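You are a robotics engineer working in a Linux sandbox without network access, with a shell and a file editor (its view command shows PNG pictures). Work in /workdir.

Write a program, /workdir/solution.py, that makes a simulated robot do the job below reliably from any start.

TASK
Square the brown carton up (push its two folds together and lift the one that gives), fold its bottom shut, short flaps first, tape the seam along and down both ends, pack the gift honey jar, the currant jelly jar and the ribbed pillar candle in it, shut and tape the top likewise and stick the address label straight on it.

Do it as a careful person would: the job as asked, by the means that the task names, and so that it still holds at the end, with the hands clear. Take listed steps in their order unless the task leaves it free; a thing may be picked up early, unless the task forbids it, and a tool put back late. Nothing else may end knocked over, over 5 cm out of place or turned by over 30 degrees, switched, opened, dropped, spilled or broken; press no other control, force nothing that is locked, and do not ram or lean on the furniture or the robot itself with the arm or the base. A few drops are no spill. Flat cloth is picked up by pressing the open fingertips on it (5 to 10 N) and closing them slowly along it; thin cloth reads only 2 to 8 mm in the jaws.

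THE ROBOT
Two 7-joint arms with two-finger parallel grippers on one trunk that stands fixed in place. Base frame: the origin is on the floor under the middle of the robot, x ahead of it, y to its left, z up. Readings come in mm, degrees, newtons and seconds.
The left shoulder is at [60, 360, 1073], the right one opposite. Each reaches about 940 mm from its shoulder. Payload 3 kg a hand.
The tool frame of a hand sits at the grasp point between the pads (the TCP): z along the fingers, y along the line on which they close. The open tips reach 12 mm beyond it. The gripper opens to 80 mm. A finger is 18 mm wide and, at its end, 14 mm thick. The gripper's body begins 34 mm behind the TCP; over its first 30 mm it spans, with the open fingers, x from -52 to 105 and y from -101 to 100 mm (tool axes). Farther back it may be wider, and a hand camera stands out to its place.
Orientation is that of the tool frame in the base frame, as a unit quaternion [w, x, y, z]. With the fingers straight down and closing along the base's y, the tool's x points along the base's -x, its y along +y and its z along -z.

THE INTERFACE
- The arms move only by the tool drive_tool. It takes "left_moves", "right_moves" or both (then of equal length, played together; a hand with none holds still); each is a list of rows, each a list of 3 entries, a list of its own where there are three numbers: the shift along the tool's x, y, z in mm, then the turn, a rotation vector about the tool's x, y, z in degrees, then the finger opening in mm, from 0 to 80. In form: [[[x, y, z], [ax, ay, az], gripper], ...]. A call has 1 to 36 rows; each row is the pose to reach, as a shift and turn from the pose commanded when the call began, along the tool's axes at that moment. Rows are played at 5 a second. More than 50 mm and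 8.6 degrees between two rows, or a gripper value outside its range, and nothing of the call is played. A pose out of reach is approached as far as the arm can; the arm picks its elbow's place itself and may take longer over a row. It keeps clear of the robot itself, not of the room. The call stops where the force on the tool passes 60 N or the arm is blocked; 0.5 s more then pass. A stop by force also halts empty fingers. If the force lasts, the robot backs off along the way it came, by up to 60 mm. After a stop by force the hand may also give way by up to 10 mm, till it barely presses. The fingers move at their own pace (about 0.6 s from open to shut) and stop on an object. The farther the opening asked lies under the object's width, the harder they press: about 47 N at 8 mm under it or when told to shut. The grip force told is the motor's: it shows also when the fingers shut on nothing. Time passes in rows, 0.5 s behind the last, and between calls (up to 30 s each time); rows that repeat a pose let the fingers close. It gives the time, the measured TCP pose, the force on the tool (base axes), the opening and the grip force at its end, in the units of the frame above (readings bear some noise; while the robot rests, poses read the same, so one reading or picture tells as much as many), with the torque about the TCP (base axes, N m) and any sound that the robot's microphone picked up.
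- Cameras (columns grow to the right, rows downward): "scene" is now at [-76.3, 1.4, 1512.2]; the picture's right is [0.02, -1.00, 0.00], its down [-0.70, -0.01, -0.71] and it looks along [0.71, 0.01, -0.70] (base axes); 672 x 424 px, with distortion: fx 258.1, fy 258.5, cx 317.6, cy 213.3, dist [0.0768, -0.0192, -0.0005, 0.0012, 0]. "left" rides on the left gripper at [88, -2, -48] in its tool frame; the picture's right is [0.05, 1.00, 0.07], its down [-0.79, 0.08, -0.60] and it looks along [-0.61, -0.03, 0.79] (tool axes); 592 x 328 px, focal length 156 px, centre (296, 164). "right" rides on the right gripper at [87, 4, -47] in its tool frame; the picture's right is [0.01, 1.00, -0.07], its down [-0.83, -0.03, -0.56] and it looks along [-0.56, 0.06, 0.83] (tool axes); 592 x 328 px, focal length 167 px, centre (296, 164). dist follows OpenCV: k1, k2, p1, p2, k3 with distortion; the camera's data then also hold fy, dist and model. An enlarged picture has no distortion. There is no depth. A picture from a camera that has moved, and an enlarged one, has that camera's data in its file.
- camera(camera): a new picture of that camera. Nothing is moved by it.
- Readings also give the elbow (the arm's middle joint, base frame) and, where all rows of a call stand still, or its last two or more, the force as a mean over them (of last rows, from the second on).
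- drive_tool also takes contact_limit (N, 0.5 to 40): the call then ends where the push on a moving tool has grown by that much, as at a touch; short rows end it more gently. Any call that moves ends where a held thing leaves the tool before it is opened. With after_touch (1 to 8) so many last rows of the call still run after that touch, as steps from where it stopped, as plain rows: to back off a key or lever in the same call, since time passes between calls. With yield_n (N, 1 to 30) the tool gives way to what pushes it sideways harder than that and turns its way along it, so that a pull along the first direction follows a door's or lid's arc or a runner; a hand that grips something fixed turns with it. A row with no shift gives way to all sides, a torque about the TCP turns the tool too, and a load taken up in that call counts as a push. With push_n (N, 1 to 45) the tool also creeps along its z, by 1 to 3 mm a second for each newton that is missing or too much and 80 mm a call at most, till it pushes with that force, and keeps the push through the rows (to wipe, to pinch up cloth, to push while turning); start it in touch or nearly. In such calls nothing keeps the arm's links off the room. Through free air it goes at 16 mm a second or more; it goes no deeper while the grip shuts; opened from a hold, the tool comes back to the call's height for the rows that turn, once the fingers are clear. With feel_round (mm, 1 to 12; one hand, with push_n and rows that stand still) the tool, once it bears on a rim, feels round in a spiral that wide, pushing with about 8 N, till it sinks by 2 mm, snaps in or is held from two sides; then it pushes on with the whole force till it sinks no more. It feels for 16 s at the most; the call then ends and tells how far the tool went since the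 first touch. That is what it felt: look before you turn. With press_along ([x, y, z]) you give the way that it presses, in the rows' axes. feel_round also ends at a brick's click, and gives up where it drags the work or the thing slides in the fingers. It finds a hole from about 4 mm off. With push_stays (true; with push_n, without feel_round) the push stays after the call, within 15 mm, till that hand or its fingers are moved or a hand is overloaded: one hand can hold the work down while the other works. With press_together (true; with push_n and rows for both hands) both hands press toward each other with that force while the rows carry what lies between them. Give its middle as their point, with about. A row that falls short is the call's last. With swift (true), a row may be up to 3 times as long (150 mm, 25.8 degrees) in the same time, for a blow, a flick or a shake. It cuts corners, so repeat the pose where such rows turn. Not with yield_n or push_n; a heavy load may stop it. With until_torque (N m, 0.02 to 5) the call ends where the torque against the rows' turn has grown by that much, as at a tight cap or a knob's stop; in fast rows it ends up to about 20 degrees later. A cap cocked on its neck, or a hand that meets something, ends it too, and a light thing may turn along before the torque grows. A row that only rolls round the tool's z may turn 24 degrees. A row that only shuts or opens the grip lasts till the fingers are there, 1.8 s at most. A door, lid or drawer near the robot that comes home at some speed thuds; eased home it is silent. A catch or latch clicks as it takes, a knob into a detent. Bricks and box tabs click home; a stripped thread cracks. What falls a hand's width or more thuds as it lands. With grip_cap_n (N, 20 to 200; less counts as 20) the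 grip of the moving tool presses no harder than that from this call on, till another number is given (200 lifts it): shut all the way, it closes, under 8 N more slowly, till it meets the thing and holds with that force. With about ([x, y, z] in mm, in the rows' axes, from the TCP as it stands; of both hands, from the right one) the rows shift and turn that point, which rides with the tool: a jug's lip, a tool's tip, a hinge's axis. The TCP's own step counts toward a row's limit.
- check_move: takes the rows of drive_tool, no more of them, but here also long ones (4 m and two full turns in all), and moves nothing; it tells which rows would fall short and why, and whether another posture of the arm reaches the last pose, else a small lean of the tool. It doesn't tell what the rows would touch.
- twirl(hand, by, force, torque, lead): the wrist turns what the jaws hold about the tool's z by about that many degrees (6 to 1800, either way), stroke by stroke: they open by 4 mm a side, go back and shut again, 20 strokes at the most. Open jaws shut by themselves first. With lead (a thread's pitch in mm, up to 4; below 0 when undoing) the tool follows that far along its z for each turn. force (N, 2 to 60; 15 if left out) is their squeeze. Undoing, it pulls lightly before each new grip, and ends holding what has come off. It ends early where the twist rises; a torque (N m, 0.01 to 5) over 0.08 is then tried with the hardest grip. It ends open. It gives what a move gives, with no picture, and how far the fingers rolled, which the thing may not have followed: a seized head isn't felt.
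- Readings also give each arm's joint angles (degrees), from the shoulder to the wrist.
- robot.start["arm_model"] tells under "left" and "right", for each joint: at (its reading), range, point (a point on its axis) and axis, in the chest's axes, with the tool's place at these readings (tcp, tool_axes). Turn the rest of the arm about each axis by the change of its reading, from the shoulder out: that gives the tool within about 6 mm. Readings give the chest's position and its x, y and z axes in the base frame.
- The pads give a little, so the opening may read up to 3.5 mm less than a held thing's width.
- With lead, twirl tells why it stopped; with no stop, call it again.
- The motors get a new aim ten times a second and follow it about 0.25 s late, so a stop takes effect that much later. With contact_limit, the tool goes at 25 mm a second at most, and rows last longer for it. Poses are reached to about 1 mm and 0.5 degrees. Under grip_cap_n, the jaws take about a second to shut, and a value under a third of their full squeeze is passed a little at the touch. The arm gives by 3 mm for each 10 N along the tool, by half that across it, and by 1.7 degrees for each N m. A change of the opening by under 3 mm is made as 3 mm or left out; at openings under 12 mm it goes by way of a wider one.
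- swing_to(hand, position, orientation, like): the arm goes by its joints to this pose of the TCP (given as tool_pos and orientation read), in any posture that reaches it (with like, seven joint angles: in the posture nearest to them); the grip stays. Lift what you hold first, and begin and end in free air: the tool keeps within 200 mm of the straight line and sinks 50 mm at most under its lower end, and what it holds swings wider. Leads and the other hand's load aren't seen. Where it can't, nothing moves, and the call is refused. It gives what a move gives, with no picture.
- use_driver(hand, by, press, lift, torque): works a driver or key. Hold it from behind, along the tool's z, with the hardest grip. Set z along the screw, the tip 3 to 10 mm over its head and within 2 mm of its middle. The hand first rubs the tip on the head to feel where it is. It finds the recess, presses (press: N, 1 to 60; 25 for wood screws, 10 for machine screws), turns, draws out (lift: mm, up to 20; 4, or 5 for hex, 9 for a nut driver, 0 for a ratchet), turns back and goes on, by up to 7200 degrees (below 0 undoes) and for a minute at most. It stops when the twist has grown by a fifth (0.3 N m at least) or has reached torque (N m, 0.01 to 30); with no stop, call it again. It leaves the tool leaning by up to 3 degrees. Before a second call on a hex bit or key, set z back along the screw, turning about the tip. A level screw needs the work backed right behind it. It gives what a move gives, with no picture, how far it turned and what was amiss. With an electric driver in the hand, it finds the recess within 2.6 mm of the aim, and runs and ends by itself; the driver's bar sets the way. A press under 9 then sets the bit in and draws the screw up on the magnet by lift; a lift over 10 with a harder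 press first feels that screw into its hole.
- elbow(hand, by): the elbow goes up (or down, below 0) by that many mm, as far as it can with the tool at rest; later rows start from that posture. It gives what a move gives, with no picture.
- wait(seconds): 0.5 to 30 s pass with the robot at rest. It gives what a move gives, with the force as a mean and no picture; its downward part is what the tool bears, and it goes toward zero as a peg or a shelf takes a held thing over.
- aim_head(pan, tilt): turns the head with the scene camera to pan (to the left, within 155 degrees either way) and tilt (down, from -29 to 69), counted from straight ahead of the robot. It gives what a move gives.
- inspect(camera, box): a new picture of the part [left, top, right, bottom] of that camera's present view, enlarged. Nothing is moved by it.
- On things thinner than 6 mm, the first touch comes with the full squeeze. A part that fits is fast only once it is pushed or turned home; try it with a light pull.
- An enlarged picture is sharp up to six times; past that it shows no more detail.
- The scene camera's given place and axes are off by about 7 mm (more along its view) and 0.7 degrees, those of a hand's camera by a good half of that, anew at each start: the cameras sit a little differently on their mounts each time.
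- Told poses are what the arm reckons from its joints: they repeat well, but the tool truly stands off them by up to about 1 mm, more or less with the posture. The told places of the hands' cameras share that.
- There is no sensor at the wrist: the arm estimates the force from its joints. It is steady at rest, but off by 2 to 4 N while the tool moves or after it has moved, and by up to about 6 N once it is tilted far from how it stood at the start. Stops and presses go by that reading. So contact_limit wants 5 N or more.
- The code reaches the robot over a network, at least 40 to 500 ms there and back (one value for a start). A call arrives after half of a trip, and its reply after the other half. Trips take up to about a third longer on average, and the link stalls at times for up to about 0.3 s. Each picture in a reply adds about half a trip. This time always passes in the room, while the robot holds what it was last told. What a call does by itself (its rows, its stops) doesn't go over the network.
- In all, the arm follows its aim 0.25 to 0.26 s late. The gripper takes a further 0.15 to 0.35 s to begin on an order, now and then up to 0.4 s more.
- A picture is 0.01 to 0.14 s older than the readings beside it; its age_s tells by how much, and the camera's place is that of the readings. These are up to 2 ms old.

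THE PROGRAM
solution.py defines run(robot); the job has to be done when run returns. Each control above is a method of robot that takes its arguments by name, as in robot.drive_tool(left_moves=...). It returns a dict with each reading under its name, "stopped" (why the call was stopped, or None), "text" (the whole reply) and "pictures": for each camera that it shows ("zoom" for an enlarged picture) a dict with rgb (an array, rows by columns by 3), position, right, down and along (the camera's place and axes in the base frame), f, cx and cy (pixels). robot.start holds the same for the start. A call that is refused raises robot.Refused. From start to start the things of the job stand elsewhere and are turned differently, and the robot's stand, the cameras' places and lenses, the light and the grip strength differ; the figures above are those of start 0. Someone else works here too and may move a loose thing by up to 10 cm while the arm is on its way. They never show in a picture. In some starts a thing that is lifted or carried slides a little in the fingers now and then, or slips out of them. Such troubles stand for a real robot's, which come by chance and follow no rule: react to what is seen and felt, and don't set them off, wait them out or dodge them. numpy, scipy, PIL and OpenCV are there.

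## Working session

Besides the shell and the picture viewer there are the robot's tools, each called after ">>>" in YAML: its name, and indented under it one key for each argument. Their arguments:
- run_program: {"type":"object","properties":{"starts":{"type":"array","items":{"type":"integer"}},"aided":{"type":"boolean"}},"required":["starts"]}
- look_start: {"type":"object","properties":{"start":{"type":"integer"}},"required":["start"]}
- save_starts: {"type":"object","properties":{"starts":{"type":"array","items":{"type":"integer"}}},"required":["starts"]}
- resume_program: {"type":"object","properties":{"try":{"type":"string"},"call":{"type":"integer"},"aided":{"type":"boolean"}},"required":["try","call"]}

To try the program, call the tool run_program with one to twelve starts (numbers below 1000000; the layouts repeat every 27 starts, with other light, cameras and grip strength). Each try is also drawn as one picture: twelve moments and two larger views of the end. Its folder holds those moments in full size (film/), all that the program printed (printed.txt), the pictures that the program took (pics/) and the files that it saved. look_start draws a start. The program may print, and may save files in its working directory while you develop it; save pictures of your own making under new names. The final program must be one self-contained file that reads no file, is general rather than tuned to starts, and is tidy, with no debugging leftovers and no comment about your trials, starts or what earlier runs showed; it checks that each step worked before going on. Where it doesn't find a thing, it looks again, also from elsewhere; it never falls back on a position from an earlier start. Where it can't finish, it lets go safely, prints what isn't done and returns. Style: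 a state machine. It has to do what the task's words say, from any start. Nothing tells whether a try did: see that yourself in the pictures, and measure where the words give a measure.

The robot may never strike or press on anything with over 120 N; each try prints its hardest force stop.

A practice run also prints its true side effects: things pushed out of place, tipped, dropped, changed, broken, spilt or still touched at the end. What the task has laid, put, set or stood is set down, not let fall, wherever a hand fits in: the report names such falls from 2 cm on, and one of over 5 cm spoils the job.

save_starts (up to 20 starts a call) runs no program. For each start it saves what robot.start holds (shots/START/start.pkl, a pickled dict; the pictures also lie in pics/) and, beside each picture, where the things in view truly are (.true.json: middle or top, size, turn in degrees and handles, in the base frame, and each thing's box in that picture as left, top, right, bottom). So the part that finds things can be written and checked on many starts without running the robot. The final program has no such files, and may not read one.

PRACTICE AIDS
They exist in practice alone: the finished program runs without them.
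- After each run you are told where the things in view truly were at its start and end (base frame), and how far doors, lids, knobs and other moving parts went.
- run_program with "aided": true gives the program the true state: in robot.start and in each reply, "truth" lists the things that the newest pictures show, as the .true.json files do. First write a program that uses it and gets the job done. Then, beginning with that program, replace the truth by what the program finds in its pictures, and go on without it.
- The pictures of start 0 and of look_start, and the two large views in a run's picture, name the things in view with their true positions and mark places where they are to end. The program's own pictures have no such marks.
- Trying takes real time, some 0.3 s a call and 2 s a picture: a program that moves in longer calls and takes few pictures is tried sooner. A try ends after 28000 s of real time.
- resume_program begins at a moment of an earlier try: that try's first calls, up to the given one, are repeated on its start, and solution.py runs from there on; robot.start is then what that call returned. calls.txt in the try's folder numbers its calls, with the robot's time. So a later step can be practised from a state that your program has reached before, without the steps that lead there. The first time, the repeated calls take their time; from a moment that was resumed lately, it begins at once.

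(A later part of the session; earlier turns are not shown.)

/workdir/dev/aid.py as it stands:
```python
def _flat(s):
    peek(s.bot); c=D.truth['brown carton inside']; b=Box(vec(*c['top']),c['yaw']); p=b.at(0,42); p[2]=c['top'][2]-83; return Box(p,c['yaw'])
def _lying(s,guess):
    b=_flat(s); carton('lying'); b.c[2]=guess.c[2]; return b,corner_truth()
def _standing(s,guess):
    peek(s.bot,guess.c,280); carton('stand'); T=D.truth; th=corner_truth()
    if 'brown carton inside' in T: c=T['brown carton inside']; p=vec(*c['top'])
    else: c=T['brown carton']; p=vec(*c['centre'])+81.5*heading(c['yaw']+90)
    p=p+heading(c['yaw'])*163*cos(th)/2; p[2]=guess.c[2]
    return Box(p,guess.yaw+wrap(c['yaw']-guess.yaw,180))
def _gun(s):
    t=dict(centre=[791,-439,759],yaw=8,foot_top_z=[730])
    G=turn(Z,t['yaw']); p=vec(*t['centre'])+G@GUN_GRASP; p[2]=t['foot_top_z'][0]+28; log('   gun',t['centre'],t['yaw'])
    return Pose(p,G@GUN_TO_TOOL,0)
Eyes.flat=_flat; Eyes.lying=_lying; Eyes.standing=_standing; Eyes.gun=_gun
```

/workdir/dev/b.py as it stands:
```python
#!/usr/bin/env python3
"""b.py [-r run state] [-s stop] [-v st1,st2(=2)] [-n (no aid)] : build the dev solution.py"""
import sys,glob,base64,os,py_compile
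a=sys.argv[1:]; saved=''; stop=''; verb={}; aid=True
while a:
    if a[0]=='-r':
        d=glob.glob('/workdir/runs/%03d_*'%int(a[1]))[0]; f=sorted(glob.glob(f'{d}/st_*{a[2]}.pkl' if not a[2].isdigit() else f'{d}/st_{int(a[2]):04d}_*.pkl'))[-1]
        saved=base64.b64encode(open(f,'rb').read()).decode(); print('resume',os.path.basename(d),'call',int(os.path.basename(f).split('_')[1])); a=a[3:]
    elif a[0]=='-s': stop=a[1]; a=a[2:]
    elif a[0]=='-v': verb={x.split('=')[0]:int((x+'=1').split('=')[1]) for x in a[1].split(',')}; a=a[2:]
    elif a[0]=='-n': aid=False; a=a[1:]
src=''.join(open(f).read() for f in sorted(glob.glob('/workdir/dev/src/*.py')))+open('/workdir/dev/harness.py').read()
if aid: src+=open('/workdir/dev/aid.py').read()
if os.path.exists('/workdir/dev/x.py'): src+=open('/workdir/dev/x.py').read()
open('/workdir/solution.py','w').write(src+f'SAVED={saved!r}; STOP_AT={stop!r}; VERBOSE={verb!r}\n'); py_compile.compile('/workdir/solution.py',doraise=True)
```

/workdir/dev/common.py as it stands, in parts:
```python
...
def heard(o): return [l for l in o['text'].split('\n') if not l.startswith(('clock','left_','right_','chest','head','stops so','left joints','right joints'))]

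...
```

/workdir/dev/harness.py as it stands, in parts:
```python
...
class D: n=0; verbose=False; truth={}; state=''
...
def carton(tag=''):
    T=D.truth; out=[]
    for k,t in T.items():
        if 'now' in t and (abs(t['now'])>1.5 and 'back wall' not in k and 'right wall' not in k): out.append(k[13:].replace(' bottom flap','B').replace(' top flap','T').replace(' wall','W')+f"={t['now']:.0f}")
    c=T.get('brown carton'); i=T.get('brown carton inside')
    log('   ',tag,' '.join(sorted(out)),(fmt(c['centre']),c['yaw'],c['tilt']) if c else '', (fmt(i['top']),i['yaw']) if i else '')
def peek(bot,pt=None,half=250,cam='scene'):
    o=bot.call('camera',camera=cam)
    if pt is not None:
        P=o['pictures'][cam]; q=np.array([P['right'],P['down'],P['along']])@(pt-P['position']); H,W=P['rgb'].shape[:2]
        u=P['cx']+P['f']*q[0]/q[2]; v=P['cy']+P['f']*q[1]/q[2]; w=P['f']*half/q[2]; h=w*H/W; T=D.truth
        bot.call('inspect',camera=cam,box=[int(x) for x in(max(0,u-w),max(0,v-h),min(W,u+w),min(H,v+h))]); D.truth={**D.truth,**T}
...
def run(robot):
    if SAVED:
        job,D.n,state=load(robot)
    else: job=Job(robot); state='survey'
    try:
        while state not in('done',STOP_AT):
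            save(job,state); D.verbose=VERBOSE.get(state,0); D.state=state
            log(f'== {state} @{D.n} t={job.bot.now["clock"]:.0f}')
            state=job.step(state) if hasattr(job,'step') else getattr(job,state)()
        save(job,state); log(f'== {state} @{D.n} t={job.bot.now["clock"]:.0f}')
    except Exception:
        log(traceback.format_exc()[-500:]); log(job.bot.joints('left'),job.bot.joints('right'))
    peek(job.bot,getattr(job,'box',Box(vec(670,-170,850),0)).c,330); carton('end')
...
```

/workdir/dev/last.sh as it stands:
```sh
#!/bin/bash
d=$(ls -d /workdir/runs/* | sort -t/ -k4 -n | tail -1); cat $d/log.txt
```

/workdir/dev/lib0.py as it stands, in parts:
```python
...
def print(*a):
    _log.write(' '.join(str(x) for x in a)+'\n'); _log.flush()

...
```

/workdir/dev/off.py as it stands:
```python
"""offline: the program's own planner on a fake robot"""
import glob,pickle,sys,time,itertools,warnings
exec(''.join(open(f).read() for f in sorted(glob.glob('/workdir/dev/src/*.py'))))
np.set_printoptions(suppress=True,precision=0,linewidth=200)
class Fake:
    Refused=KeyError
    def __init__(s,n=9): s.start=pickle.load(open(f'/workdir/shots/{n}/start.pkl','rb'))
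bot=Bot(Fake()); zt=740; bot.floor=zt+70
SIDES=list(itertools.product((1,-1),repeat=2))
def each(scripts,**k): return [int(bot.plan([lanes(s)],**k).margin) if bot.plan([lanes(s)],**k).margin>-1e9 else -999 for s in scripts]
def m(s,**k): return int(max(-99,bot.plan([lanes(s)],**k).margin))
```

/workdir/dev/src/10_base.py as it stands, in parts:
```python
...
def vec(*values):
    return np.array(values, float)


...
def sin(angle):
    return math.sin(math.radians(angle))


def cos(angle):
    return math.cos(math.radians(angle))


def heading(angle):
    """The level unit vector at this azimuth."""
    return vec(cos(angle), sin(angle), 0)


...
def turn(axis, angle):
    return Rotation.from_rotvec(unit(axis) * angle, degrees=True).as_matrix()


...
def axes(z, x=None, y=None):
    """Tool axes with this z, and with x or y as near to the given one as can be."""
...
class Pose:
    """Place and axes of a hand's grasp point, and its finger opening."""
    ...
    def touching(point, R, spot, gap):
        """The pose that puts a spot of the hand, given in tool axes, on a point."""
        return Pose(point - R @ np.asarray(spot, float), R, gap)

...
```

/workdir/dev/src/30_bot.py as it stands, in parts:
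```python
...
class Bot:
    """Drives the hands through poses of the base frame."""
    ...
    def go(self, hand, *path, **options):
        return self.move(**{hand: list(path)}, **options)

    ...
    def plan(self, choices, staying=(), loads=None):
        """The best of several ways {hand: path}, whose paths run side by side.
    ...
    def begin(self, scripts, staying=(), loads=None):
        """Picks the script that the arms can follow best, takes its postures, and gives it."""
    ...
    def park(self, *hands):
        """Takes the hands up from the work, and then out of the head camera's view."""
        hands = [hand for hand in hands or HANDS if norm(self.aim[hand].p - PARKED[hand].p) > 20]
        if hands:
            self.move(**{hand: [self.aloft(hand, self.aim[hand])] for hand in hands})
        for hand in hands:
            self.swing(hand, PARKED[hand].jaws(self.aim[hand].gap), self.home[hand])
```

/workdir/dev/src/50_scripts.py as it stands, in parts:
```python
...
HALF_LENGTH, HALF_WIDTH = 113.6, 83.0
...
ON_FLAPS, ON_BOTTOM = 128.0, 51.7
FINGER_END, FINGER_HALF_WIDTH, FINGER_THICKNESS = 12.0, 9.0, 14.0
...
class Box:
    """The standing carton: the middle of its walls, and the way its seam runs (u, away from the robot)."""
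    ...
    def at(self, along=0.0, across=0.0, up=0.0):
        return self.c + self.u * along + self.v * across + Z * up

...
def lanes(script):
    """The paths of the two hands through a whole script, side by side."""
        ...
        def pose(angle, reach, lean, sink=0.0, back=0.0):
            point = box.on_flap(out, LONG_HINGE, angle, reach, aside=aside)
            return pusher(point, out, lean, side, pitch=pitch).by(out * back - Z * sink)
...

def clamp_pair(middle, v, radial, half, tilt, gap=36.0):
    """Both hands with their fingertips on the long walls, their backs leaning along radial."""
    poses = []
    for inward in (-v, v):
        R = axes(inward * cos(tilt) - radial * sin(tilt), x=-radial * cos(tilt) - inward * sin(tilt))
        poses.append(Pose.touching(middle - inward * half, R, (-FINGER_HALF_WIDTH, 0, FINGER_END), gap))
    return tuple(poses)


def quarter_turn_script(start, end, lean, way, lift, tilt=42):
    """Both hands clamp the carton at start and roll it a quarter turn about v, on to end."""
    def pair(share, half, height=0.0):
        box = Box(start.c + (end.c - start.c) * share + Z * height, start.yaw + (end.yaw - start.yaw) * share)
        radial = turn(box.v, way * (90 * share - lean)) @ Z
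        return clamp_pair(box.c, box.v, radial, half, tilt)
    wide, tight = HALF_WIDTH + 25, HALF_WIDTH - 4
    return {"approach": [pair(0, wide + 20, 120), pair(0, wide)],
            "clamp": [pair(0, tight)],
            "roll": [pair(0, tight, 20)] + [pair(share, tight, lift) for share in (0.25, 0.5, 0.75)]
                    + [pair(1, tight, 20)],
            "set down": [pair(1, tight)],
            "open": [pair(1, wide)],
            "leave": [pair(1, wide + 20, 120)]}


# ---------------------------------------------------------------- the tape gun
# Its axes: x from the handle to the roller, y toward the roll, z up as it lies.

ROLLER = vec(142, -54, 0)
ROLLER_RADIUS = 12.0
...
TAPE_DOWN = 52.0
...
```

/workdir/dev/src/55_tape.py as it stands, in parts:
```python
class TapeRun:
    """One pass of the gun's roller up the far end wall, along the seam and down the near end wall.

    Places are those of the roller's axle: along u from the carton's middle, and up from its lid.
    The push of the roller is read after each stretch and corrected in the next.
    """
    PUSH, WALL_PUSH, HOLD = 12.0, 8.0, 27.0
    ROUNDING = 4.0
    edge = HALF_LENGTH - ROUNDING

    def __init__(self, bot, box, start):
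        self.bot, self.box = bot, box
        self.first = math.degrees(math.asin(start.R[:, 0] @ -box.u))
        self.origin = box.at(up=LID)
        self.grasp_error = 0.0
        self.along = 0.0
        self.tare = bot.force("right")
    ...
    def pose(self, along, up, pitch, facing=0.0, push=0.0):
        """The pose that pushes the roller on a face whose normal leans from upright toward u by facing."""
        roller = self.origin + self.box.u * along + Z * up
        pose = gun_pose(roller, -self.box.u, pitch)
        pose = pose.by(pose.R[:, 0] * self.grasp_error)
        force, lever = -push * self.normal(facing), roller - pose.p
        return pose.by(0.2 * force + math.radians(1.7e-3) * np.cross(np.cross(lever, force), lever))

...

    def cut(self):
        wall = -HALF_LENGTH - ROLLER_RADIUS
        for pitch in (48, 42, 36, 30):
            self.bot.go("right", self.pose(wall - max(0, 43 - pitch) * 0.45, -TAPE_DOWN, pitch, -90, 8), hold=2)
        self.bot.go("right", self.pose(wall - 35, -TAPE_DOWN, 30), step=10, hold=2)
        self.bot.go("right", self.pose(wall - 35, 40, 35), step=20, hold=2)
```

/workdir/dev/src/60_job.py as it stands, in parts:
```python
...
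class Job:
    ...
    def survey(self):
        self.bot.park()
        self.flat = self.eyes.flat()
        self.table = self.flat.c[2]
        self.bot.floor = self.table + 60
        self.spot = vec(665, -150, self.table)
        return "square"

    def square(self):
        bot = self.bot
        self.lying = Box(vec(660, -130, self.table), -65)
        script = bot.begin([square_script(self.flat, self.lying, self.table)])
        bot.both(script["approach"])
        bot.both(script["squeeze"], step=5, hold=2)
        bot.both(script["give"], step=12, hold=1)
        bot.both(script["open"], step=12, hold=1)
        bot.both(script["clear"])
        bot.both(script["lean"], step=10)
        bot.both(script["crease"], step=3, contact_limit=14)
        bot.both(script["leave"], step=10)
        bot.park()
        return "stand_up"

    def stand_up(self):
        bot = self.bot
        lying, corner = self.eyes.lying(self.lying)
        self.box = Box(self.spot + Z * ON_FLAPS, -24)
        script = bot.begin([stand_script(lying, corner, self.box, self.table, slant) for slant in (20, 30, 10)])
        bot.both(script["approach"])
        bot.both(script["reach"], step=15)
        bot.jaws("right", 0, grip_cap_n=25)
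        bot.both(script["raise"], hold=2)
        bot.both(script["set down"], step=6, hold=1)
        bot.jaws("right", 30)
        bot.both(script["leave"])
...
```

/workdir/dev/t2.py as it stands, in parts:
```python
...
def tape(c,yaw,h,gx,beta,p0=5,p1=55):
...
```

View /tmp/m.png

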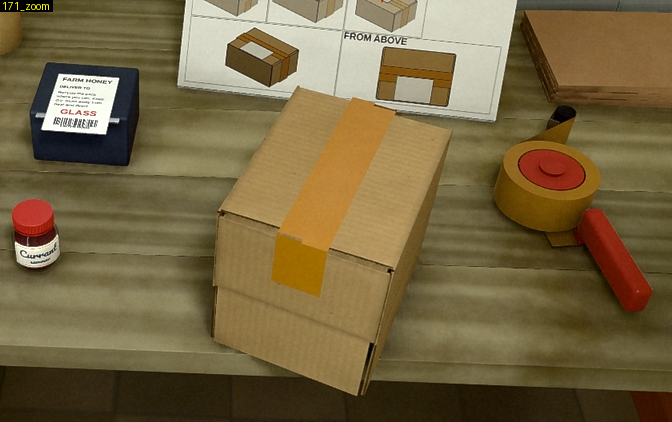

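```bash
cd /workdir/dev/src; python - <<'E'
s=open('55_tape.py').read()
a=s.index('    def cut(')
s=s[:a]+'''    def cut(self):
        """Tips the handle up till the blade parts the tape. Tells whether that was heard."""
        wall = -HALF_LENGTH - ROLLER_RADIUS
        for pitch in (48, 43, 39, 35, 31):
            self.bot.go("right", self.pose(wall - max(0, 43 - pitch) * 0.45, -TAPE_DOWN, pitch, -90, 7), hold=2)
            if parted := "snap" in self.bot.now["text"]:
                break
        self.bot.go("right", self.pose(wall - 35, -TAPE_DOWN, pitch), step=10)
        return parted
'''
s=s.replace("math.radians(1.7e-3)","self.TWIST").replace("    ROUNDING = 4.0\n","    TWIST = math.radians(2.6e-3)\n    ROUNDING = 4.0\n")
open('55_tape.py','w').write(s)
s=open('50_scripts.py').read()
s=s.replace("ROLLER = vec(142, -54, 0)","ROLLER = vec(139, -54, 0)").replace("tilt=42","tilt=33")
s=s.replace("def quarter_turn_script(start, end, lean, way, lift, tilt=33):","def carry_script(start, end, roll, lean, lift, tilt):")
s=s.replace("and roll it a quarter turn about v, on to end.","and carry it to end, rolling it away from the robot by roll.").replace("way * (90 * share - lean)","roll * share - lean")
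open('50_scripts.py','w').write(s)
s=open('60_job.py').read()
s=s.replace('''        bot.park()
        return "done"''','''        bot.park()
        return "roll_first"

    def carry(self, start, end, roll, lift):
        bot = self.bot
        leans = (45, 52, 38) if roll else (0, 20)
        script = bot.begin([carry_script(start, end, roll, lean, lift, tilt) for tilt in (33, 26) for lean in leans])
        bot.both(script["approach"], step=30, hold=1)
        bot.both(script["clamp"], step=4, hold=2)
        bot.both(script["roll"], step=12, angle=5, hold=2)
        bot.both(script["set down"], step=5, hold=1)
        bot.both(script["open"], step=8)
        bot.both(script["leave"], step=30)
        bot.park()

    def roll_first(self):
        box = self.eyes.standing(self.box)
        self.box = Box(self.spot + Z * HALF_LENGTH, 0)
        self.carry(box, self.box, 90, 62)
        return "roll_second"

    def roll_second(self):
        box = self.box
        self.box = Box(self.spot + Z * ON_BOTTOM, 0)
        self.carry(Box(box.at(-20), box.yaw), Box(self.box.at(up=20), 0), 90, 62)
        return "align"

    def align(self):
        box = self.eyes.standing(self.box)
        self.box = Box(self.spot + Z * ON_BOTTOM, -24)
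        self.carry(Box(box.at(up=15), box.yaw), Box(self.box.at(up=15), self.box.yaw), 0, 20)
        self.bottom_done = True
        return "done"''')
open('60_job.py','w').write(s)
E
cd ..; cat > x.py <<'E'
_both=Bot.both
def both(s,*a,**k):
    r=_both(s,*a,**k)
    if D.state.startswith('roll') and k.get('hold'): peek(s,vec(665,-150,850),330); carton()
    return r
Bot.both=both
E
sed -i 's/^    if SAVED:$/    if SAVED:/; s/        job,D.n,state=load(robot)/        job,D.n,state=load(robot); state=START or state/' harness.py
sed -i "s/saved=''; stop=''/saved=''; first=''; stop=''/; s/    elif a\[0\]=='-n'/    elif a[0]=='-f': first=a[1]; a=a[2:]\n    elif a[0]=='-n'/; s/STOP_AT={stop!r};/STOP_AT={stop!r}; START={first!r};/" b.py
python b.py -r 48 done -f roll_first -s align -v roll_first,roll_second
```

```text
resume 048_start9 call 134
```

>>> resume_program:
  try: "048_start9"
  call: 134
  aided: true

```text
start 9: the program ran to its end; ended at 379 s after 44 calls; force stops 0; side effects: none; picture: runs/049_start9/film.png
truly, at the start (base frame, mm): gift honey jar middle [807.0, 313.0, 765.0], turned -30.0 degrees; brown carton inside top [646.0, -42.0, 814.0], turned -86.0 degrees; currant jelly jar middle [709.0, 159.0, 765.0], turned -72.0 degrees; ribbed pillar candle middle [638.0, 315.0, 760.0], turned -141.0 degrees; address label middle [903.0, 125.0, 805.0], turned -94.0 degrees; brown carton front bottom flap middle [599.0, -45.0, 732.0], turned to 0.0 degrees (shut 90.0, open 0.0); brown carton left bottom flap middle [601.0, -15.0, 739.0], turned to 0.0 degrees (shut 90.0, open 0.0); brown carton back bottom flap middle [611.0, -205.0, 741.0], turned to 0.0 degrees (shut 90.0, open 0.0); brown carton left wall middle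 [686.0, -9.0, 739.0], turned to 2.0 degrees (shut 90.0, open 0.0); brown carton back wall middle [699.0, -198.0, 741.0], turned to 178.0 degrees (shut 90.0, open 0.0); brown carton left top flap middle [770.0, -3.0, 739.0], turned to 0.0 degrees (shut 90.0, open 0.0); brown carton front top flap middle [776.0, -32.0, 732.0], turned to 0.0 degrees (shut 90.0, open 0.0); brown carton back top flap middle [788.0, -192.0, 741.0], turned to 0.0 degrees (shut 90.0, open 0.0); parcel string ball middle [789.0, 449.0, 760.0], turned -117.0 degrees
truly, at the end (base frame, mm): brown carton middle [649.0, -231.0, 859.0], turned 0.0 degrees; gift honey jar middle [807.0, 313.0, 765.0], turned -30.0 degrees; brown carton inside top [649.0, -149.0, 901.0], turned 0.0 degrees; currant jelly jar middle [709.0, 159.0, 765.0], turned -72.0 degrees; ribbed pillar candle middle [638.0, 315.0, 760.0], turned -141.0 degrees; address label middle [903.0, 125.0, 805.0], turned -94.0 degrees
truly, parts that move: brown carton front bottom flap turns from 90 (shut) to 0 (open) degrees: 0 at the start, 0 to 90.3 on the way, 90.2 at the end; brown carton left bottom flap turns from 90 (shut) to 0 (open) degrees: 0 at the start, 0 to 90 on the way, 89.9 at the end; brown carton back bottom flap turns from 90 (shut) to 0 (open) degrees: 0 at the start, 0 to 90.3 on the way, 90.2 at the end; brown carton left wall turns from 90 (shut) to 0 (open) degrees: 2 at the start, 2 to 87.8 on the way, 87.7 at the end; brown carton back wall turns from 90 (shut) to 0 (open) degrees: 178 at the start, 92.2 to 178 on the way, 92.3 at the end; brown carton left top flap turns from 90 (shut) to 0 (open) degrees: 0 at the start, 0 to 0 on the way, 0 at the end; brown carton front top flap turns from 90 (shut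) to 0 (open) degrees: 0 at the start, -0.2 to 3 on the way, 0.1 at the end; brown carton back top flap turns from 90 (shut) to 0 (open) degrees: 0 at the start, -0.2 to 0.2 on the way, -0.1 at the end
```

```bash
cd /workdir; dev/last.sh; python dev/mont.py -c 3 -w 440 'pics/*zoom.png'
```

```text
== roll_first @134 t=305
    stand  ('633,-226,859', -23.0, 90) ('664,-151,901', -23.0)
   plan 2/6 margin 22
 [137] swing:3 l 380,500,1150 F0,1,-1 g36
 [139] swing:3 r 381,-500,1150 F-1,0,-1 g36
 [141] carry:4 l 715,-39,858 F0,-0,-1 g36 r 619,-266,858 F-1,-2,1 g36
     backB=90 frontB=90 leftB=90 leftW=88 rightB=90 ('633,-226,859', -23.0, 90) ('664,-151,901', -23.0)
 [144] carry:5 l 706,-61,858 F4,6,-1 g36 r 630,-243,858 F-4,-8,-0 g36
     backB=90 frontB=90 leftB=90 leftW=88 rightB=90 ('633,-226,859', -23.0, 90) ('664,-151,901', -23.0)
 [147] carry:6 l 666,-52,863 F0,7,-1 g36 r 665,-248,864 F-1,-9,1 g36
     backB=90 frontB=90 leftB=90 leftW=88 rightB=90 ('647,-232,859', 0.0, 90) ('647,-150,901', 0.0)
 [150] carry:7 l 666,-52,844 F0,7,-1 g36 r 665,-248,844 F-0,-10,2 g36
     backB=90 frontB=90 leftB=90 leftW=88 rightB=90 ('647,-232,859', 0.0, 90) ('647,-150,901', 0.0)
 [153] carry:8 l 664,-27,844 F-1,0,-3 g36 r 665,-273,845 F-0,0,2 g36
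 [154] carry:9 l 664,-7,964 F1,-0,-1 g36 r 665,-294,964 F-0,-0,1 g36
 [155] park:4 l 555,59,1060 F0,-0,-1 g36 r 636,-297,1061 F1,-0,0 g36
== roll_second @157 t=342
   plan 0/6 margin 19
 [160] carry:4 l 647,-26,844 F2,-0,-0 g36 r 645,-273,844 F1,-2,1 g36
     backB=90 frontB=90 leftB=90 leftW=88 rightB=90 ('647,-232,859', 0.0, 90) ('647,-150,901', 0.0)
 [163] carry:5 l 647,-51,843 F1,6,-1 g36 r 646,-248,844 F0,-8,-1 g36
     backB=90 frontB=90 leftB=90 leftW=88 rightB=90 ('647,-231,859', 0.0, 90) ('647,-149,901', 0.0)
 [166] carry:6 l 667,-51,821 F-1,6,-2 g36 r 664,-248,822 F-2,-7,2 g36
     backB=90 frontB=90 leftB=90 leftW=88 rightB=90 ('649,-231,859', 0.0, 90) ('649,-149,901', 0.0)
 [169] carry:7 l 667,-51,801 F1,6,-1 g36 r 665,-248,802 F-1,-8,2 g36
     backB=90 frontB=90 leftB=90 rightB=90 ('649,-231,859', 0.0, 90) ('649,-149,901', 0.0)
 [172] carry:8 l 666,-26,802 F-0,0,-1 g36 r 664,-274,802 F-0,-1,0 g36
 [173] carry:9 l 664,-6,922 F0,-1,-2 g36 r 664,-293,922 F1,-1,1 g36
 [174] park:4 l 556,58,1061 F-0,-1,-2 g36 r 636,-297,1061 F0,-1,0 g36
== align @176 t=378
    end  ('649,-231,859', 0.0, 90) ('649,-149,901', 0.0)
/workdir/runs/049_start9 (1320, 1104) ['173_zoom.png', '180_zoom.png', '183_zoom.png', '186_zoom.png', '189_zoom.png', '200_zoom.png', '203_zoom.png', '206_zoom.png', '209_zoom.png', '216_zoom.png']
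```

View /tmp/m.png

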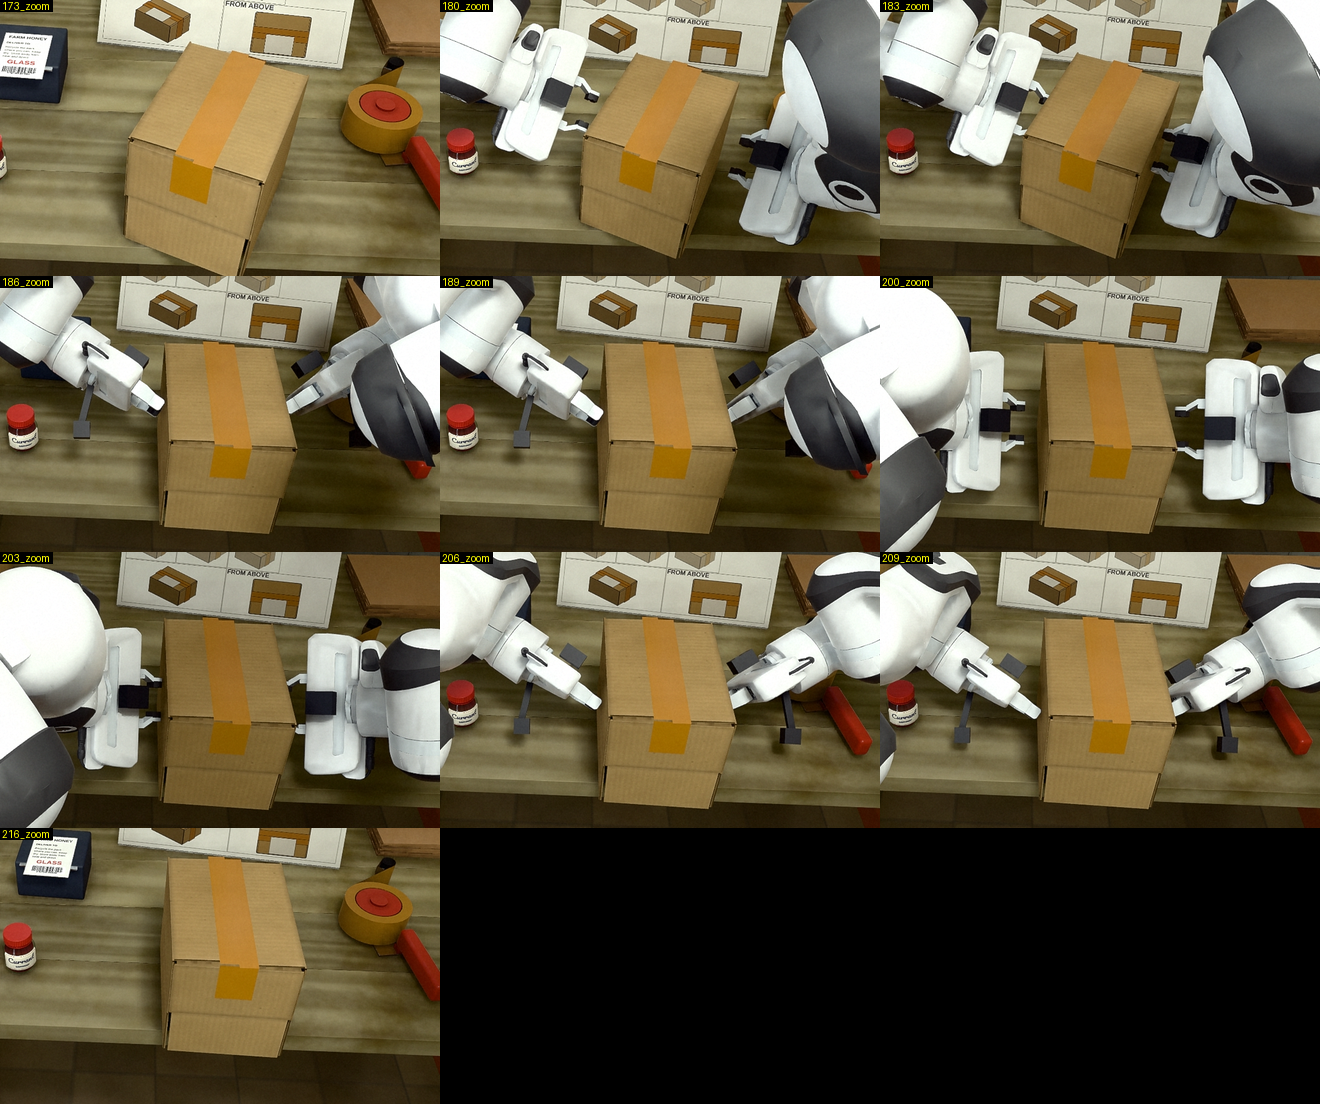

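```bash
cd /workdir/dev/src; python - <<'E'
s=open('50_scripts.py').read()
a=s.index('def carry_script('); b=s.index('# ---------------------------------------------------------------- the tape gun')
s=s[:a]+'''def roll_script(start, end, back, height, leans, tilt):
    """Both hands clamp the carton and roll it a quarter turn away from the robot, over its far edge.

    Of start and end, c is the clamped place. It lies back from that edge and at height over it,
    such that the carton's weight hangs right under it at the end.
    """
    radius, upright = math.hypot(back, height), math.degrees(math.atan2(back, height))
    pivot = end.at(-height, 0, -back)

    def pair(angle, half, lift=0.0):
        share = min(1.0, angle / upright)
        place = start.c + (pivot - start.c) * share + end.u * radius * sin(max(0.0, angle - upright))
        place[2] = pivot[2] + radius * cos(angle - upright) + lift
        v = heading(start.yaw + (end.yaw - start.yaw) * share + 90)
        lean = np.interp(angle, [max(0.0, upright - 50), upright + 22], leans)
        return clamp_pair(place, v, turn(v, lean) @ Z, half, tilt, 0)

    wide, tight = HALF_WIDTH + 25, HALF_WIDTH - 5
    return {"approach": [pair(0, wide + 20, 120), pair(0, wide)],
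            "clamp": [pair(0, tight)],
            "rise": [pair(angle, tight, 3) for angle in np.linspace(0, upright, 6)],
            "sink": [pair(angle, tight, 3) for angle in np.linspace(upright, 90, 6)[1:]] + [pair(90, tight)],
            "open": [pair(90, wide)],
            "leave": [pair(90, wide + 20, 110)]}


'''+s[b:]
open('50_scripts.py','w').write(s)
s=open('60_job.py').read()
a=s.index('    def carry(')
s=s[:a]+'''    def roll(self, start, end, back, height):
        bot = self.bot
        script = bot.begin([roll_script(start, end, back, height, leans, tilt)
                            for tilt in (38, 30) for leans in ((-50, 15), (-50, 5), (-40, 15))])
        bot.both(script["approach"], step=30)
        bot.both(script["clamp"], step=4, hold=2)
        bot.both(script["rise"], step=10, angle=5, hold=1)
        bot.both(script["sink"], step=10, angle=5, hold=2)
        bot.both(script["open"], step=8)
        bot.both(script["leave"], step=30)
        bot.park()

    def roll_first(self):
        box = self.eyes.standing(self.box)
        spot = Box(self.spot, -24)
        self.roll(Box(box.at(-80, 0, -12), box.yaw), Box(spot.at(26, 0, HALF_LENGTH + 80), spot.yaw), HALF_LENGTH + 80, ON_FLAPS - 12)
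        self.box = Box(spot.at(38, 0, HALF_LENGTH), spot.yaw)
        return "roll_second"

    def roll_second(self):
        box = self.box
        spot = Box(self.spot, -24)
        self.roll(Box(box.at(-33), box.yaw), Box(spot.at(0, 0, ON_BOTTOM + 33), spot.yaw), ON_BOTTOM + 33, HALF_LENGTH)
        self.box = Box(spot.at(up=ON_BOTTOM), spot.yaw)
        self.bottom_done = True
        return "spread"
'''
open('60_job.py','w').write(s)
E
cd ..; python b.py -r 48 done -f roll_first -s fold_short -v roll_first,roll_second
```

```text
resume 048_start9 call 134
```

>>> resume_program:
  try: "048_start9"
  call: 134
  aided: true

```text
start 9: the program ran to its end; ended at 307 s after 4 calls; force stops 0; side effects: none; picture: runs/050_start9/film.png
truly, at the start (base frame, mm): gift honey jar middle [807.0, 313.0, 765.0], turned -30.0 degrees; brown carton inside top [646.0, -42.0, 814.0], turned -86.0 degrees; currant jelly jar middle [709.0, 159.0, 765.0], turned -72.0 degrees; ribbed pillar candle middle [638.0, 315.0, 760.0], turned -141.0 degrees; address label middle [903.0, 125.0, 805.0], turned -94.0 degrees; brown carton front bottom flap middle [599.0, -45.0, 732.0], turned to 0.0 degrees (shut 90.0, open 0.0); brown carton left bottom flap middle [601.0, -15.0, 739.0], turned to 0.0 degrees (shut 90.0, open 0.0); brown carton back bottom flap middle [611.0, -205.0, 741.0], turned to 0.0 degrees (shut 90.0, open 0.0); brown carton left wall middle [686.0, -9.0, 739.0], turned to 2.0 degrees (shut 90.0, open 0.0); brown carton back wall middle [699.0, -198.0, 741.0], turned to 178.0 degrees (shut 90.0, open 0.0); brown carton left top flap middle [770.0, -3.0, 739.0], turned to 0.0 degrees (shut 90.0, open 0.0); brown carton front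 top flap middle [776.0, -32.0, 732.0], turned to 0.0 degrees (shut 90.0, open 0.0); brown carton back top flap middle [788.0, -192.0, 741.0], turned to 0.0 degrees (shut 90.0, open 0.0); parcel string ball middle [789.0, 449.0, 760.0], turned -117.0 degrees
truly, at the end (base frame, mm): brown carton middle [633.0, -226.0, 859.0], turned -23.0 degrees; gift honey jar middle [807.0, 313.0, 765.0], turned -30.0 degrees; brown carton inside top [664.0, -151.0, 901.0], turned -23.0 degrees; currant jelly jar middle [709.0, 159.0, 765.0], turned -72.0 degrees; ribbed pillar candle middle [638.0, 315.0, 760.0], turned -141.0 degrees; address label middle [903.0, 125.0, 805.0], turned -94.0 degrees
truly, parts that move: brown carton front bottom flap turns from 90 (shut) to 0 (open) degrees: 0 at the start, 0 to 0 on the way, 0 at the end; brown carton left bottom flap turns from 90 (shut) to 0 (open) degrees: 0 at the start, 0 to 0 on the way, 0 at the end; brown carton back bottom flap turns from 90 (shut) to 0 (open) degrees: 0 at the start, 0 to 0 on the way, 0 at the end; brown carton left wall turns from 90 (shut) to 0 (open) degrees: 2 at the start, 2 to 2 on the way, 2 at the end; brown carton back wall turns from 90 (shut) to 0 (open) degrees: 178 at the start, 178 to 178 on the way, 178 at the end; brown carton left top flap turns from 90 (shut) to 0 (open) degrees: 0 at the start, 0 to 0 on the way, 0 at the end; brown carton front top flap turns from 90 (shut) to 0 (open) degrees: 0 at the start, 0 to 0 on the way, 0 at the end; brown carton back top flap turns from 90 (shut) to 0 (open) degrees: 0 at the start, 0 to 0 on the way, 0 at the end
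```

```bash
cd /workdir; dev/last.sh; python dev/mont.py -c 3 -w 400 'pics/*zoom.png'
```

```text
== roll_first @134 t=305
    stand  ('633,-226,859', -23.0, 90) ('664,-151,901', -23.0)
   plan 1/6 margin -16
, ON_FLAPS - 12)
    ~~~~~~~~~^^^^^^^^^^^^^^^^^^^^^^^^^^^^^^^^^^^^^^^^^^^^^^^^^^^^^^^^^^^^^^^^^^^^^^^^^^^^^^^^^^^^^^^^^^^^^^^^^^^^^^^^^^^^^^^^^^^^^
  File "solution.py", line 917, in roll
    script = bot.begin([roll_script(start, end, back, height, leans, tilt)
                        for tilt in (38, 30) for leans in ((-50, 15), (-50, 5), (-40, 15))])
  File "solution.py", line 399, in begin
    raise Trouble("the arms cannot reach the work")
<run_path>.Trouble: the arms cannot reach the work

[-20. -38.  -3. 142.  -2.  76. -22.] [  5. -42. -22. 142. -15.  78.  -9.]
    end  ('633,-226,859', -23.0, 90) ('664,-151,901', -23.0)
/workdir/runs/050_start9 (800, 251) ['173_zoom.png', '175_zoom.png']
```

View /tmp/m.png

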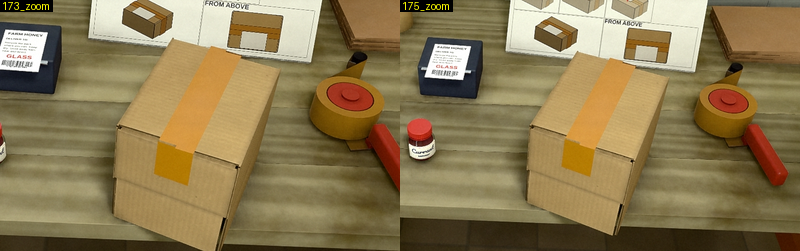

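```bash
cd /workdir/dev; cat > t3.py <<'E'
from off import *
from multiprocessing import Pool
bot.floor=zt+60
def one(s,h): return int(max(-99,bot.plan([{h:lanes(s)[h]}]).margin))
def f(a):
    x,y,yaw=a; out=f'{x} {y} {yaw:3d}:'; spot=Box(vec(x,y,zt),yaw)
    for k in(0,1):
      args=(Box(spot.at(-80,0,116),yaw),Box(spot.at(26,0,193.6),yaw),193.6,116) if k==0 else (Box(spot.at(5,0,113.6),yaw),Box(spot.at(0,0,85),yaw),85,113.6)
      for h,L in(('left',((-75,-10),(-60,0),(-50,10))),('right',((-50,15),(-35,30),(-20,45)))):
        out+=f' |{k}{h[0]}'
        for t in(28,40): out+=' '+str([one(roll_script(*args,l,t),h) for l in L])
    return out
with Pool(2) as p:
    for r in p.imap(f,[(x,y,yaw) for yaw in(-24,-12) for x,y in((685,-110),(665,-150),(670,-210),(640,-240),(630,-170))]): print(r)
E
python t3.py
```

```text
685 -110 -24: |0l [-39, 0, -20] [-16, -3, -28] |0r [-3, 20, 22] [-11, 13, 22] |1l [-47, 14, 5] [2, 17, 11] |1r [10, 22, 22] [1, 22, 22]
665 -150 -24: |0l [1, 11, -9] [-1, 8, -18] |0r [-34, 13, 22] [-12, 14, 22] |1l [5, 16, 16] [2, 13, 18] |1r [6, 22, 22] [2, 22, 22]
670 -210 -24: |0l [-13, -15, -33] [-37, -18, -41] |0r [4, 16, 22] [0, 17, 22] |1l [-10, 6, -21] [-26, 12, -19] |1r [12, 22, 22] [4, 22, 22]
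640 -240 -24: |0l [-39, 6, -17] [-28, 0, -26] |0r [6, 11, 20] [1, 7, 19] |1l [-28, 13, 1] [-50, 11, 0] |1r [12, 18, 22] [0, 19, 22]
630 -170 -24: |0l [-11, 6, 17] [-28, 5, 13] |0r [-33, 13, 17] [-19, 11, 17] |1l [-6, 14, 22] [-18, 12, 22] |1r [6, 22, 22] [2, 18, 22]
685 -110 -12: |0l [-10, 10, 20] [-8, 8, 18] |0r [13, 22, 22] [0, 22, 22] |1l [1, 16, 21] [3, 7, 18] |1r [11, 22, 22] [11, 22, 22]
665 -150 -12: |0l [-18, 10, 18] [-16, 5, 17] |0r [13, 20, 22] [1, 15, 22] |1l [4, 12, 22] [-25, 6, 22] |1r [12, 21, 22] [10, 22, 22]
670 -210 -12: |0l [-48, 9, 20] [-24, 2, 11] |0r [15, 22, 22] [9, 19, 22] |1l [-28, 10, 22] [-2, 6, 21] |1r [19, 22, 22] [17, 22, 22]
640 -240 -12: |0l [-16, 7, 14] [-30, 0, 8] |0r [17, 22, 22] [12, 20, 22] |1l [-53, 9, 20] [-17, 4, 19] |1r [21, 21, 22] [20, 22, 22]
630 -170 -12: |0l [-34, 4, 15] [-30, 2, 14] |0r [14, 19, 22] [1, 13, 22] |1l [-23, 11, 22] [-6, 5, 16] |1r [13, 21, 22] [9, 22, 22]
```

```bash
cd /workdir/dev/src; python - <<'E'
s=open('50_scripts.py').read()
a=s.index('def clamp_pair('); b=s.index('def roll_script(')
s=s[:a]+s[b:]
s=s.replace("back, height, leans, tilt):","back, height, left_lean, tilt):")
s=s.replace('''        lean = np.interp(angle, [max(0.0, upright - 50), upright + 22], leans)
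        return clamp_pair(place, v, turn(v, lean) @ Z, half, tilt, 0)
''','''        along = np.interp(angle, [max(0.0, upright - 45), upright + 22], [0, 60])
        poses = []
        for inward, lean in ((-v, left_lean), (v, -34)):
            up = turn(v, lean + along) @ Z
            R = axes(inward * cos(tilt) - up * sin(tilt), x=-up)
            poses.append(Pose.touching(place - inward * half, R, (-FINGER_HALF_WIDTH, 0, FINGER_END), 0))
        return tuple(poses)
''')
open('50_scripts.py','w').write(s)
s=open('60_job.py').read()
s=s.replace("leans, tilt)","lean, tilt)").replace("for tilt in (38, 30) for leans in ((-50, 15), (-50, 5), (-40, 15))]","for tilt in (40, 30) for lean in (-50, -58, -44)]")
s=s.replace('''        box = self.eyes.standing(self.box)
        spot = Box(self.spot, -24)''','''        box = self.eyes.standing(self.box)
        spot = Box(self.spot, -10)''')
open('60_job.py','w').write(s)
E
cd ..; python b.py -r 48 done -f roll_first -s fold_short -v roll_first,roll_second
```

```text
resume 048_start9 call 134
```

>>> resume_program:
  try: "048_start9"
  call: 134
  aided: true

```text
start 9: the program ran to its end; ended at 386 s after 42 calls; force stops 0; side effects: none; picture: runs/051_start9/film.png
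truly, at the start (base frame, mm): gift honey jar middle [807.0, 313.0, 765.0], turned -30.0 degrees; brown carton inside top [646.0, -42.0, 814.0], turned -86.0 degrees; currant jelly jar middle [709.0, 159.0, 765.0], turned -72.0 degrees; ribbed pillar candle middle [638.0, 315.0, 760.0], turned -141.0 degrees; address label middle [903.0, 125.0, 805.0], turned -94.0 degrees; brown carton front bottom flap middle [599.0, -45.0, 732.0], turned to 0.0 degrees (shut 90.0, open 0.0); brown carton left bottom flap middle [601.0, -15.0, 739.0], turned to 0.0 degrees (shut 90.0, open 0.0); brown carton back bottom flap middle [611.0, -205.0, 741.0], turned to 0.0 degrees (shut 90.0, open 0.0); brown carton left wall middle [686.0, -9.0, 739.0], turned to 2.0 degrees (shut 90.0, open 0.0); brown carton back wall middle [699.0, -198.0, 741.0], turned to 178.0 degrees (shut 90.0, open 0.0); brown carton left top flap middle [770.0, -3.0, 739.0], turned to 0.0 degrees (shut 90.0, open 0.0); brown carton front top flap middle [776.0, -32.0, 732.0], turned to 0.0 degrees (shut 90.0, open 0.0); brown carton back top flap middle [788.0, -192.0, 741.0], turned to 0.0 degrees (shut 90.0, open 0.0); parcel string ball middle [789.0, 449.0, 760.0], turned -117.0 degrees
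truly, at the end (base frame, mm): brown carton middle [726.0, -268.0, 859.0], turned -25.0 degrees; gift honey jar middle [807.0, 313.0, 765.0], turned -30.0 degrees; brown carton inside top [760.0, -194.0, 901.0], turned -25.0 degrees; currant jelly jar middle [709.0, 159.0, 765.0], turned -72.0 degrees; ribbed pillar candle middle [638.0, 315.0, 760.0], turned -141.0 degrees; address label middle [903.0, 125.0, 805.0], turned -94.0 degrees
truly, parts that move: brown carton front bottom flap turns from 90 (shut) to 0 (open) degrees: 0 at the start, 0 to 90.2 on the way, 90.2 at the end; brown carton left bottom flap turns from 90 (shut) to 0 (open) degrees: 0 at the start, 0 to 90 on the way, 89.9 at the end; brown carton back bottom flap turns from 90 (shut) to 0 (open) degrees: 0 at the start, 0 to 90.3 on the way, 90.2 at the end; brown carton left wall turns from 90 (shut) to 0 (open) degrees: 2 at the start, 2 to 87.8 on the way, 87.7 at the end; brown carton back wall turns from 90 (shut) to 0 (open) degrees: 178 at the start, 92.2 to 178 on the way, 92.3 at the end; brown carton left top flap turns from 90 (shut) to 0 (open) degrees: 0 at the start, 0 to 0 on the way, 0 at the end; brown carton front top flap turns from 90 (shut) to 0 (open) degrees: 0 at the start, 0 to 0.6 on the way, 0.5 at the end; brown carton back top flap turns from 90 (shut) to 0 (open) degrees: 0 at the start, -0.2 to 0.2 on the way, -0.2 at the end
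```

```bash
cd /workdir; dev/last.sh; python dev/mont.py -c 3 -w 400 'pics/*zoom.png'
```

```text
== roll_first @134 t=305
    stand  ('633,-226,859', -23.0, 90) ('664,-151,901', -23.0)
   plan 0/6 margin 18
 [137] swing:3 l 380,500,1150 F1,1,-1 g0
 [139] swing:3 r 381,-500,1150 F-1,-0,0 g0
 [141] roll:4 l 640,-7,847 F-0,-1,-0 g0 r 545,-234,848 F1,-1,0 g0
 [142] roll:5 l 630,-29,847 F4,8,-1 g0 r 555,-211,847 F-4,-10,-1 g0
     backB=90 frontB=90 leftB=90 leftW=88 rightB=90 ('633,-225,859', -23.0, 90) ('664,-150,901', -23.0)
 [145] roll:6 l 594,-37,961 F2,8,-1 g0 r 561,-230,961 F-3,-10,-1 g0
     backB=90 frontB=90 leftB=90 leftW=88 rightB=90 ('623,-225,889', -10.0, 91) ('650,-147,928', -10.0)
 [148] roll:7 l 706,-63,925 F-0,-1,-1 g0 r 675,-246,926 F0,-1,1 g0
     backB=90 frontB=90 leftB=90 leftW=88 rightB=90 ('722,-240,859', -10.0, 90) ('736,-160,901', -10.0)
 [151] roll:8 l 712,-33,925 F0,0,-1 g0 r 670,-276,926 F0,0,1 g0
 [152] roll:9 l 716,-13,1035 F0,-0,-1 g0 r 666,-295,1036 F1,-1,-1 g0
 [153] park:4 l 564,73,1061 F0,-0,-1 g0 r 636,-299,1062 F-0,-1,2 g0
== roll_second @155 t=346
   plan 0/6 margin 15
 [158] roll:4 l 691,-29,845 F1,-0,-1 g0 r 649,-272,845 F-1,-2,0 g0
 [159] roll:5 l 687,-54,844 F3,8,0 g0 r 653,-248,844 F-2,-10,0 g0
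     backB=90 frontB=90 leftB=90 leftW=88 rightB=90 ('722,-243,859', -10.0, 90) ('736,-162,901', -10.0)
 [162] roll:6 l 602,-14,877 F3,7,-2 g0 r 523,-192,876 F-2,-10,2 g0
     backB=90 frontB=90 leftB=90 leftW=88 rightB=90 ('625,-221,864', -25.0, 90) ('661,-148,906', -25.0)
 [165] roll:7 l 706,-61,820 F3,7,3 g0 r 627,-240,815 F-4,-10,2 g0
     backB=90 frontB=90 leftB=90 leftW=88 rightB=90 ('726,-268,859', -25.0, 90) ('761,-194,901', -25.0)
 [168] roll:8 l 715,-37,817 F1,0,-1 g0 r 616,-262,816 F-0,-1,0 g0
 [169] roll:9 l 723,-20,926 F1,-0,-2 g0 r 607,-281,926 F0,-1,0 g0
 [170] park:4 l 565,71,1061 F-1,0,-1 g0 r 607,-280,1061 F0,-2,2 g0
== spread @172 t=384
    stand  ('726,-268,859', -25.0, 90) ('760,-194,901', -25.0)
   plan 2/3 margin -35
ent call last):
  File "solution.py", line 991, in run
    state=job.step(state) if hasattr(job,'step') else getattr(job,state)()
                                                      ~~~~~~~~~~~~~~~~~~^^
  File "solution.py", line 826, in spread
    script = bot.begin([spread_script(box, aside, pitch) for aside, pitch in ((0, 0), (-40, 0), (-40, 15))])
  File "solution.py", line 399, in begin
    raise Trouble("the arms cannot reach the work")
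<run_path>.Trouble: the arms cannot reach the work

[-20. -38.  -3. 143.  -2.  76. -22.] [  5. -42. -22. 142. -15.  78.  -9.]
    end  ('726,-268,859', -25.0, 90) ('760,-194,901', -25.0)
/workdir/runs/051_start9 (1200, 753) ['173_zoom.png', '182_zoom.png', '185_zoom.png', '188_zoom.png', '200_zoom.png', '203_zoom.png', '206_zoom.png', '213_zoom.png', '215_zoom.png']
```

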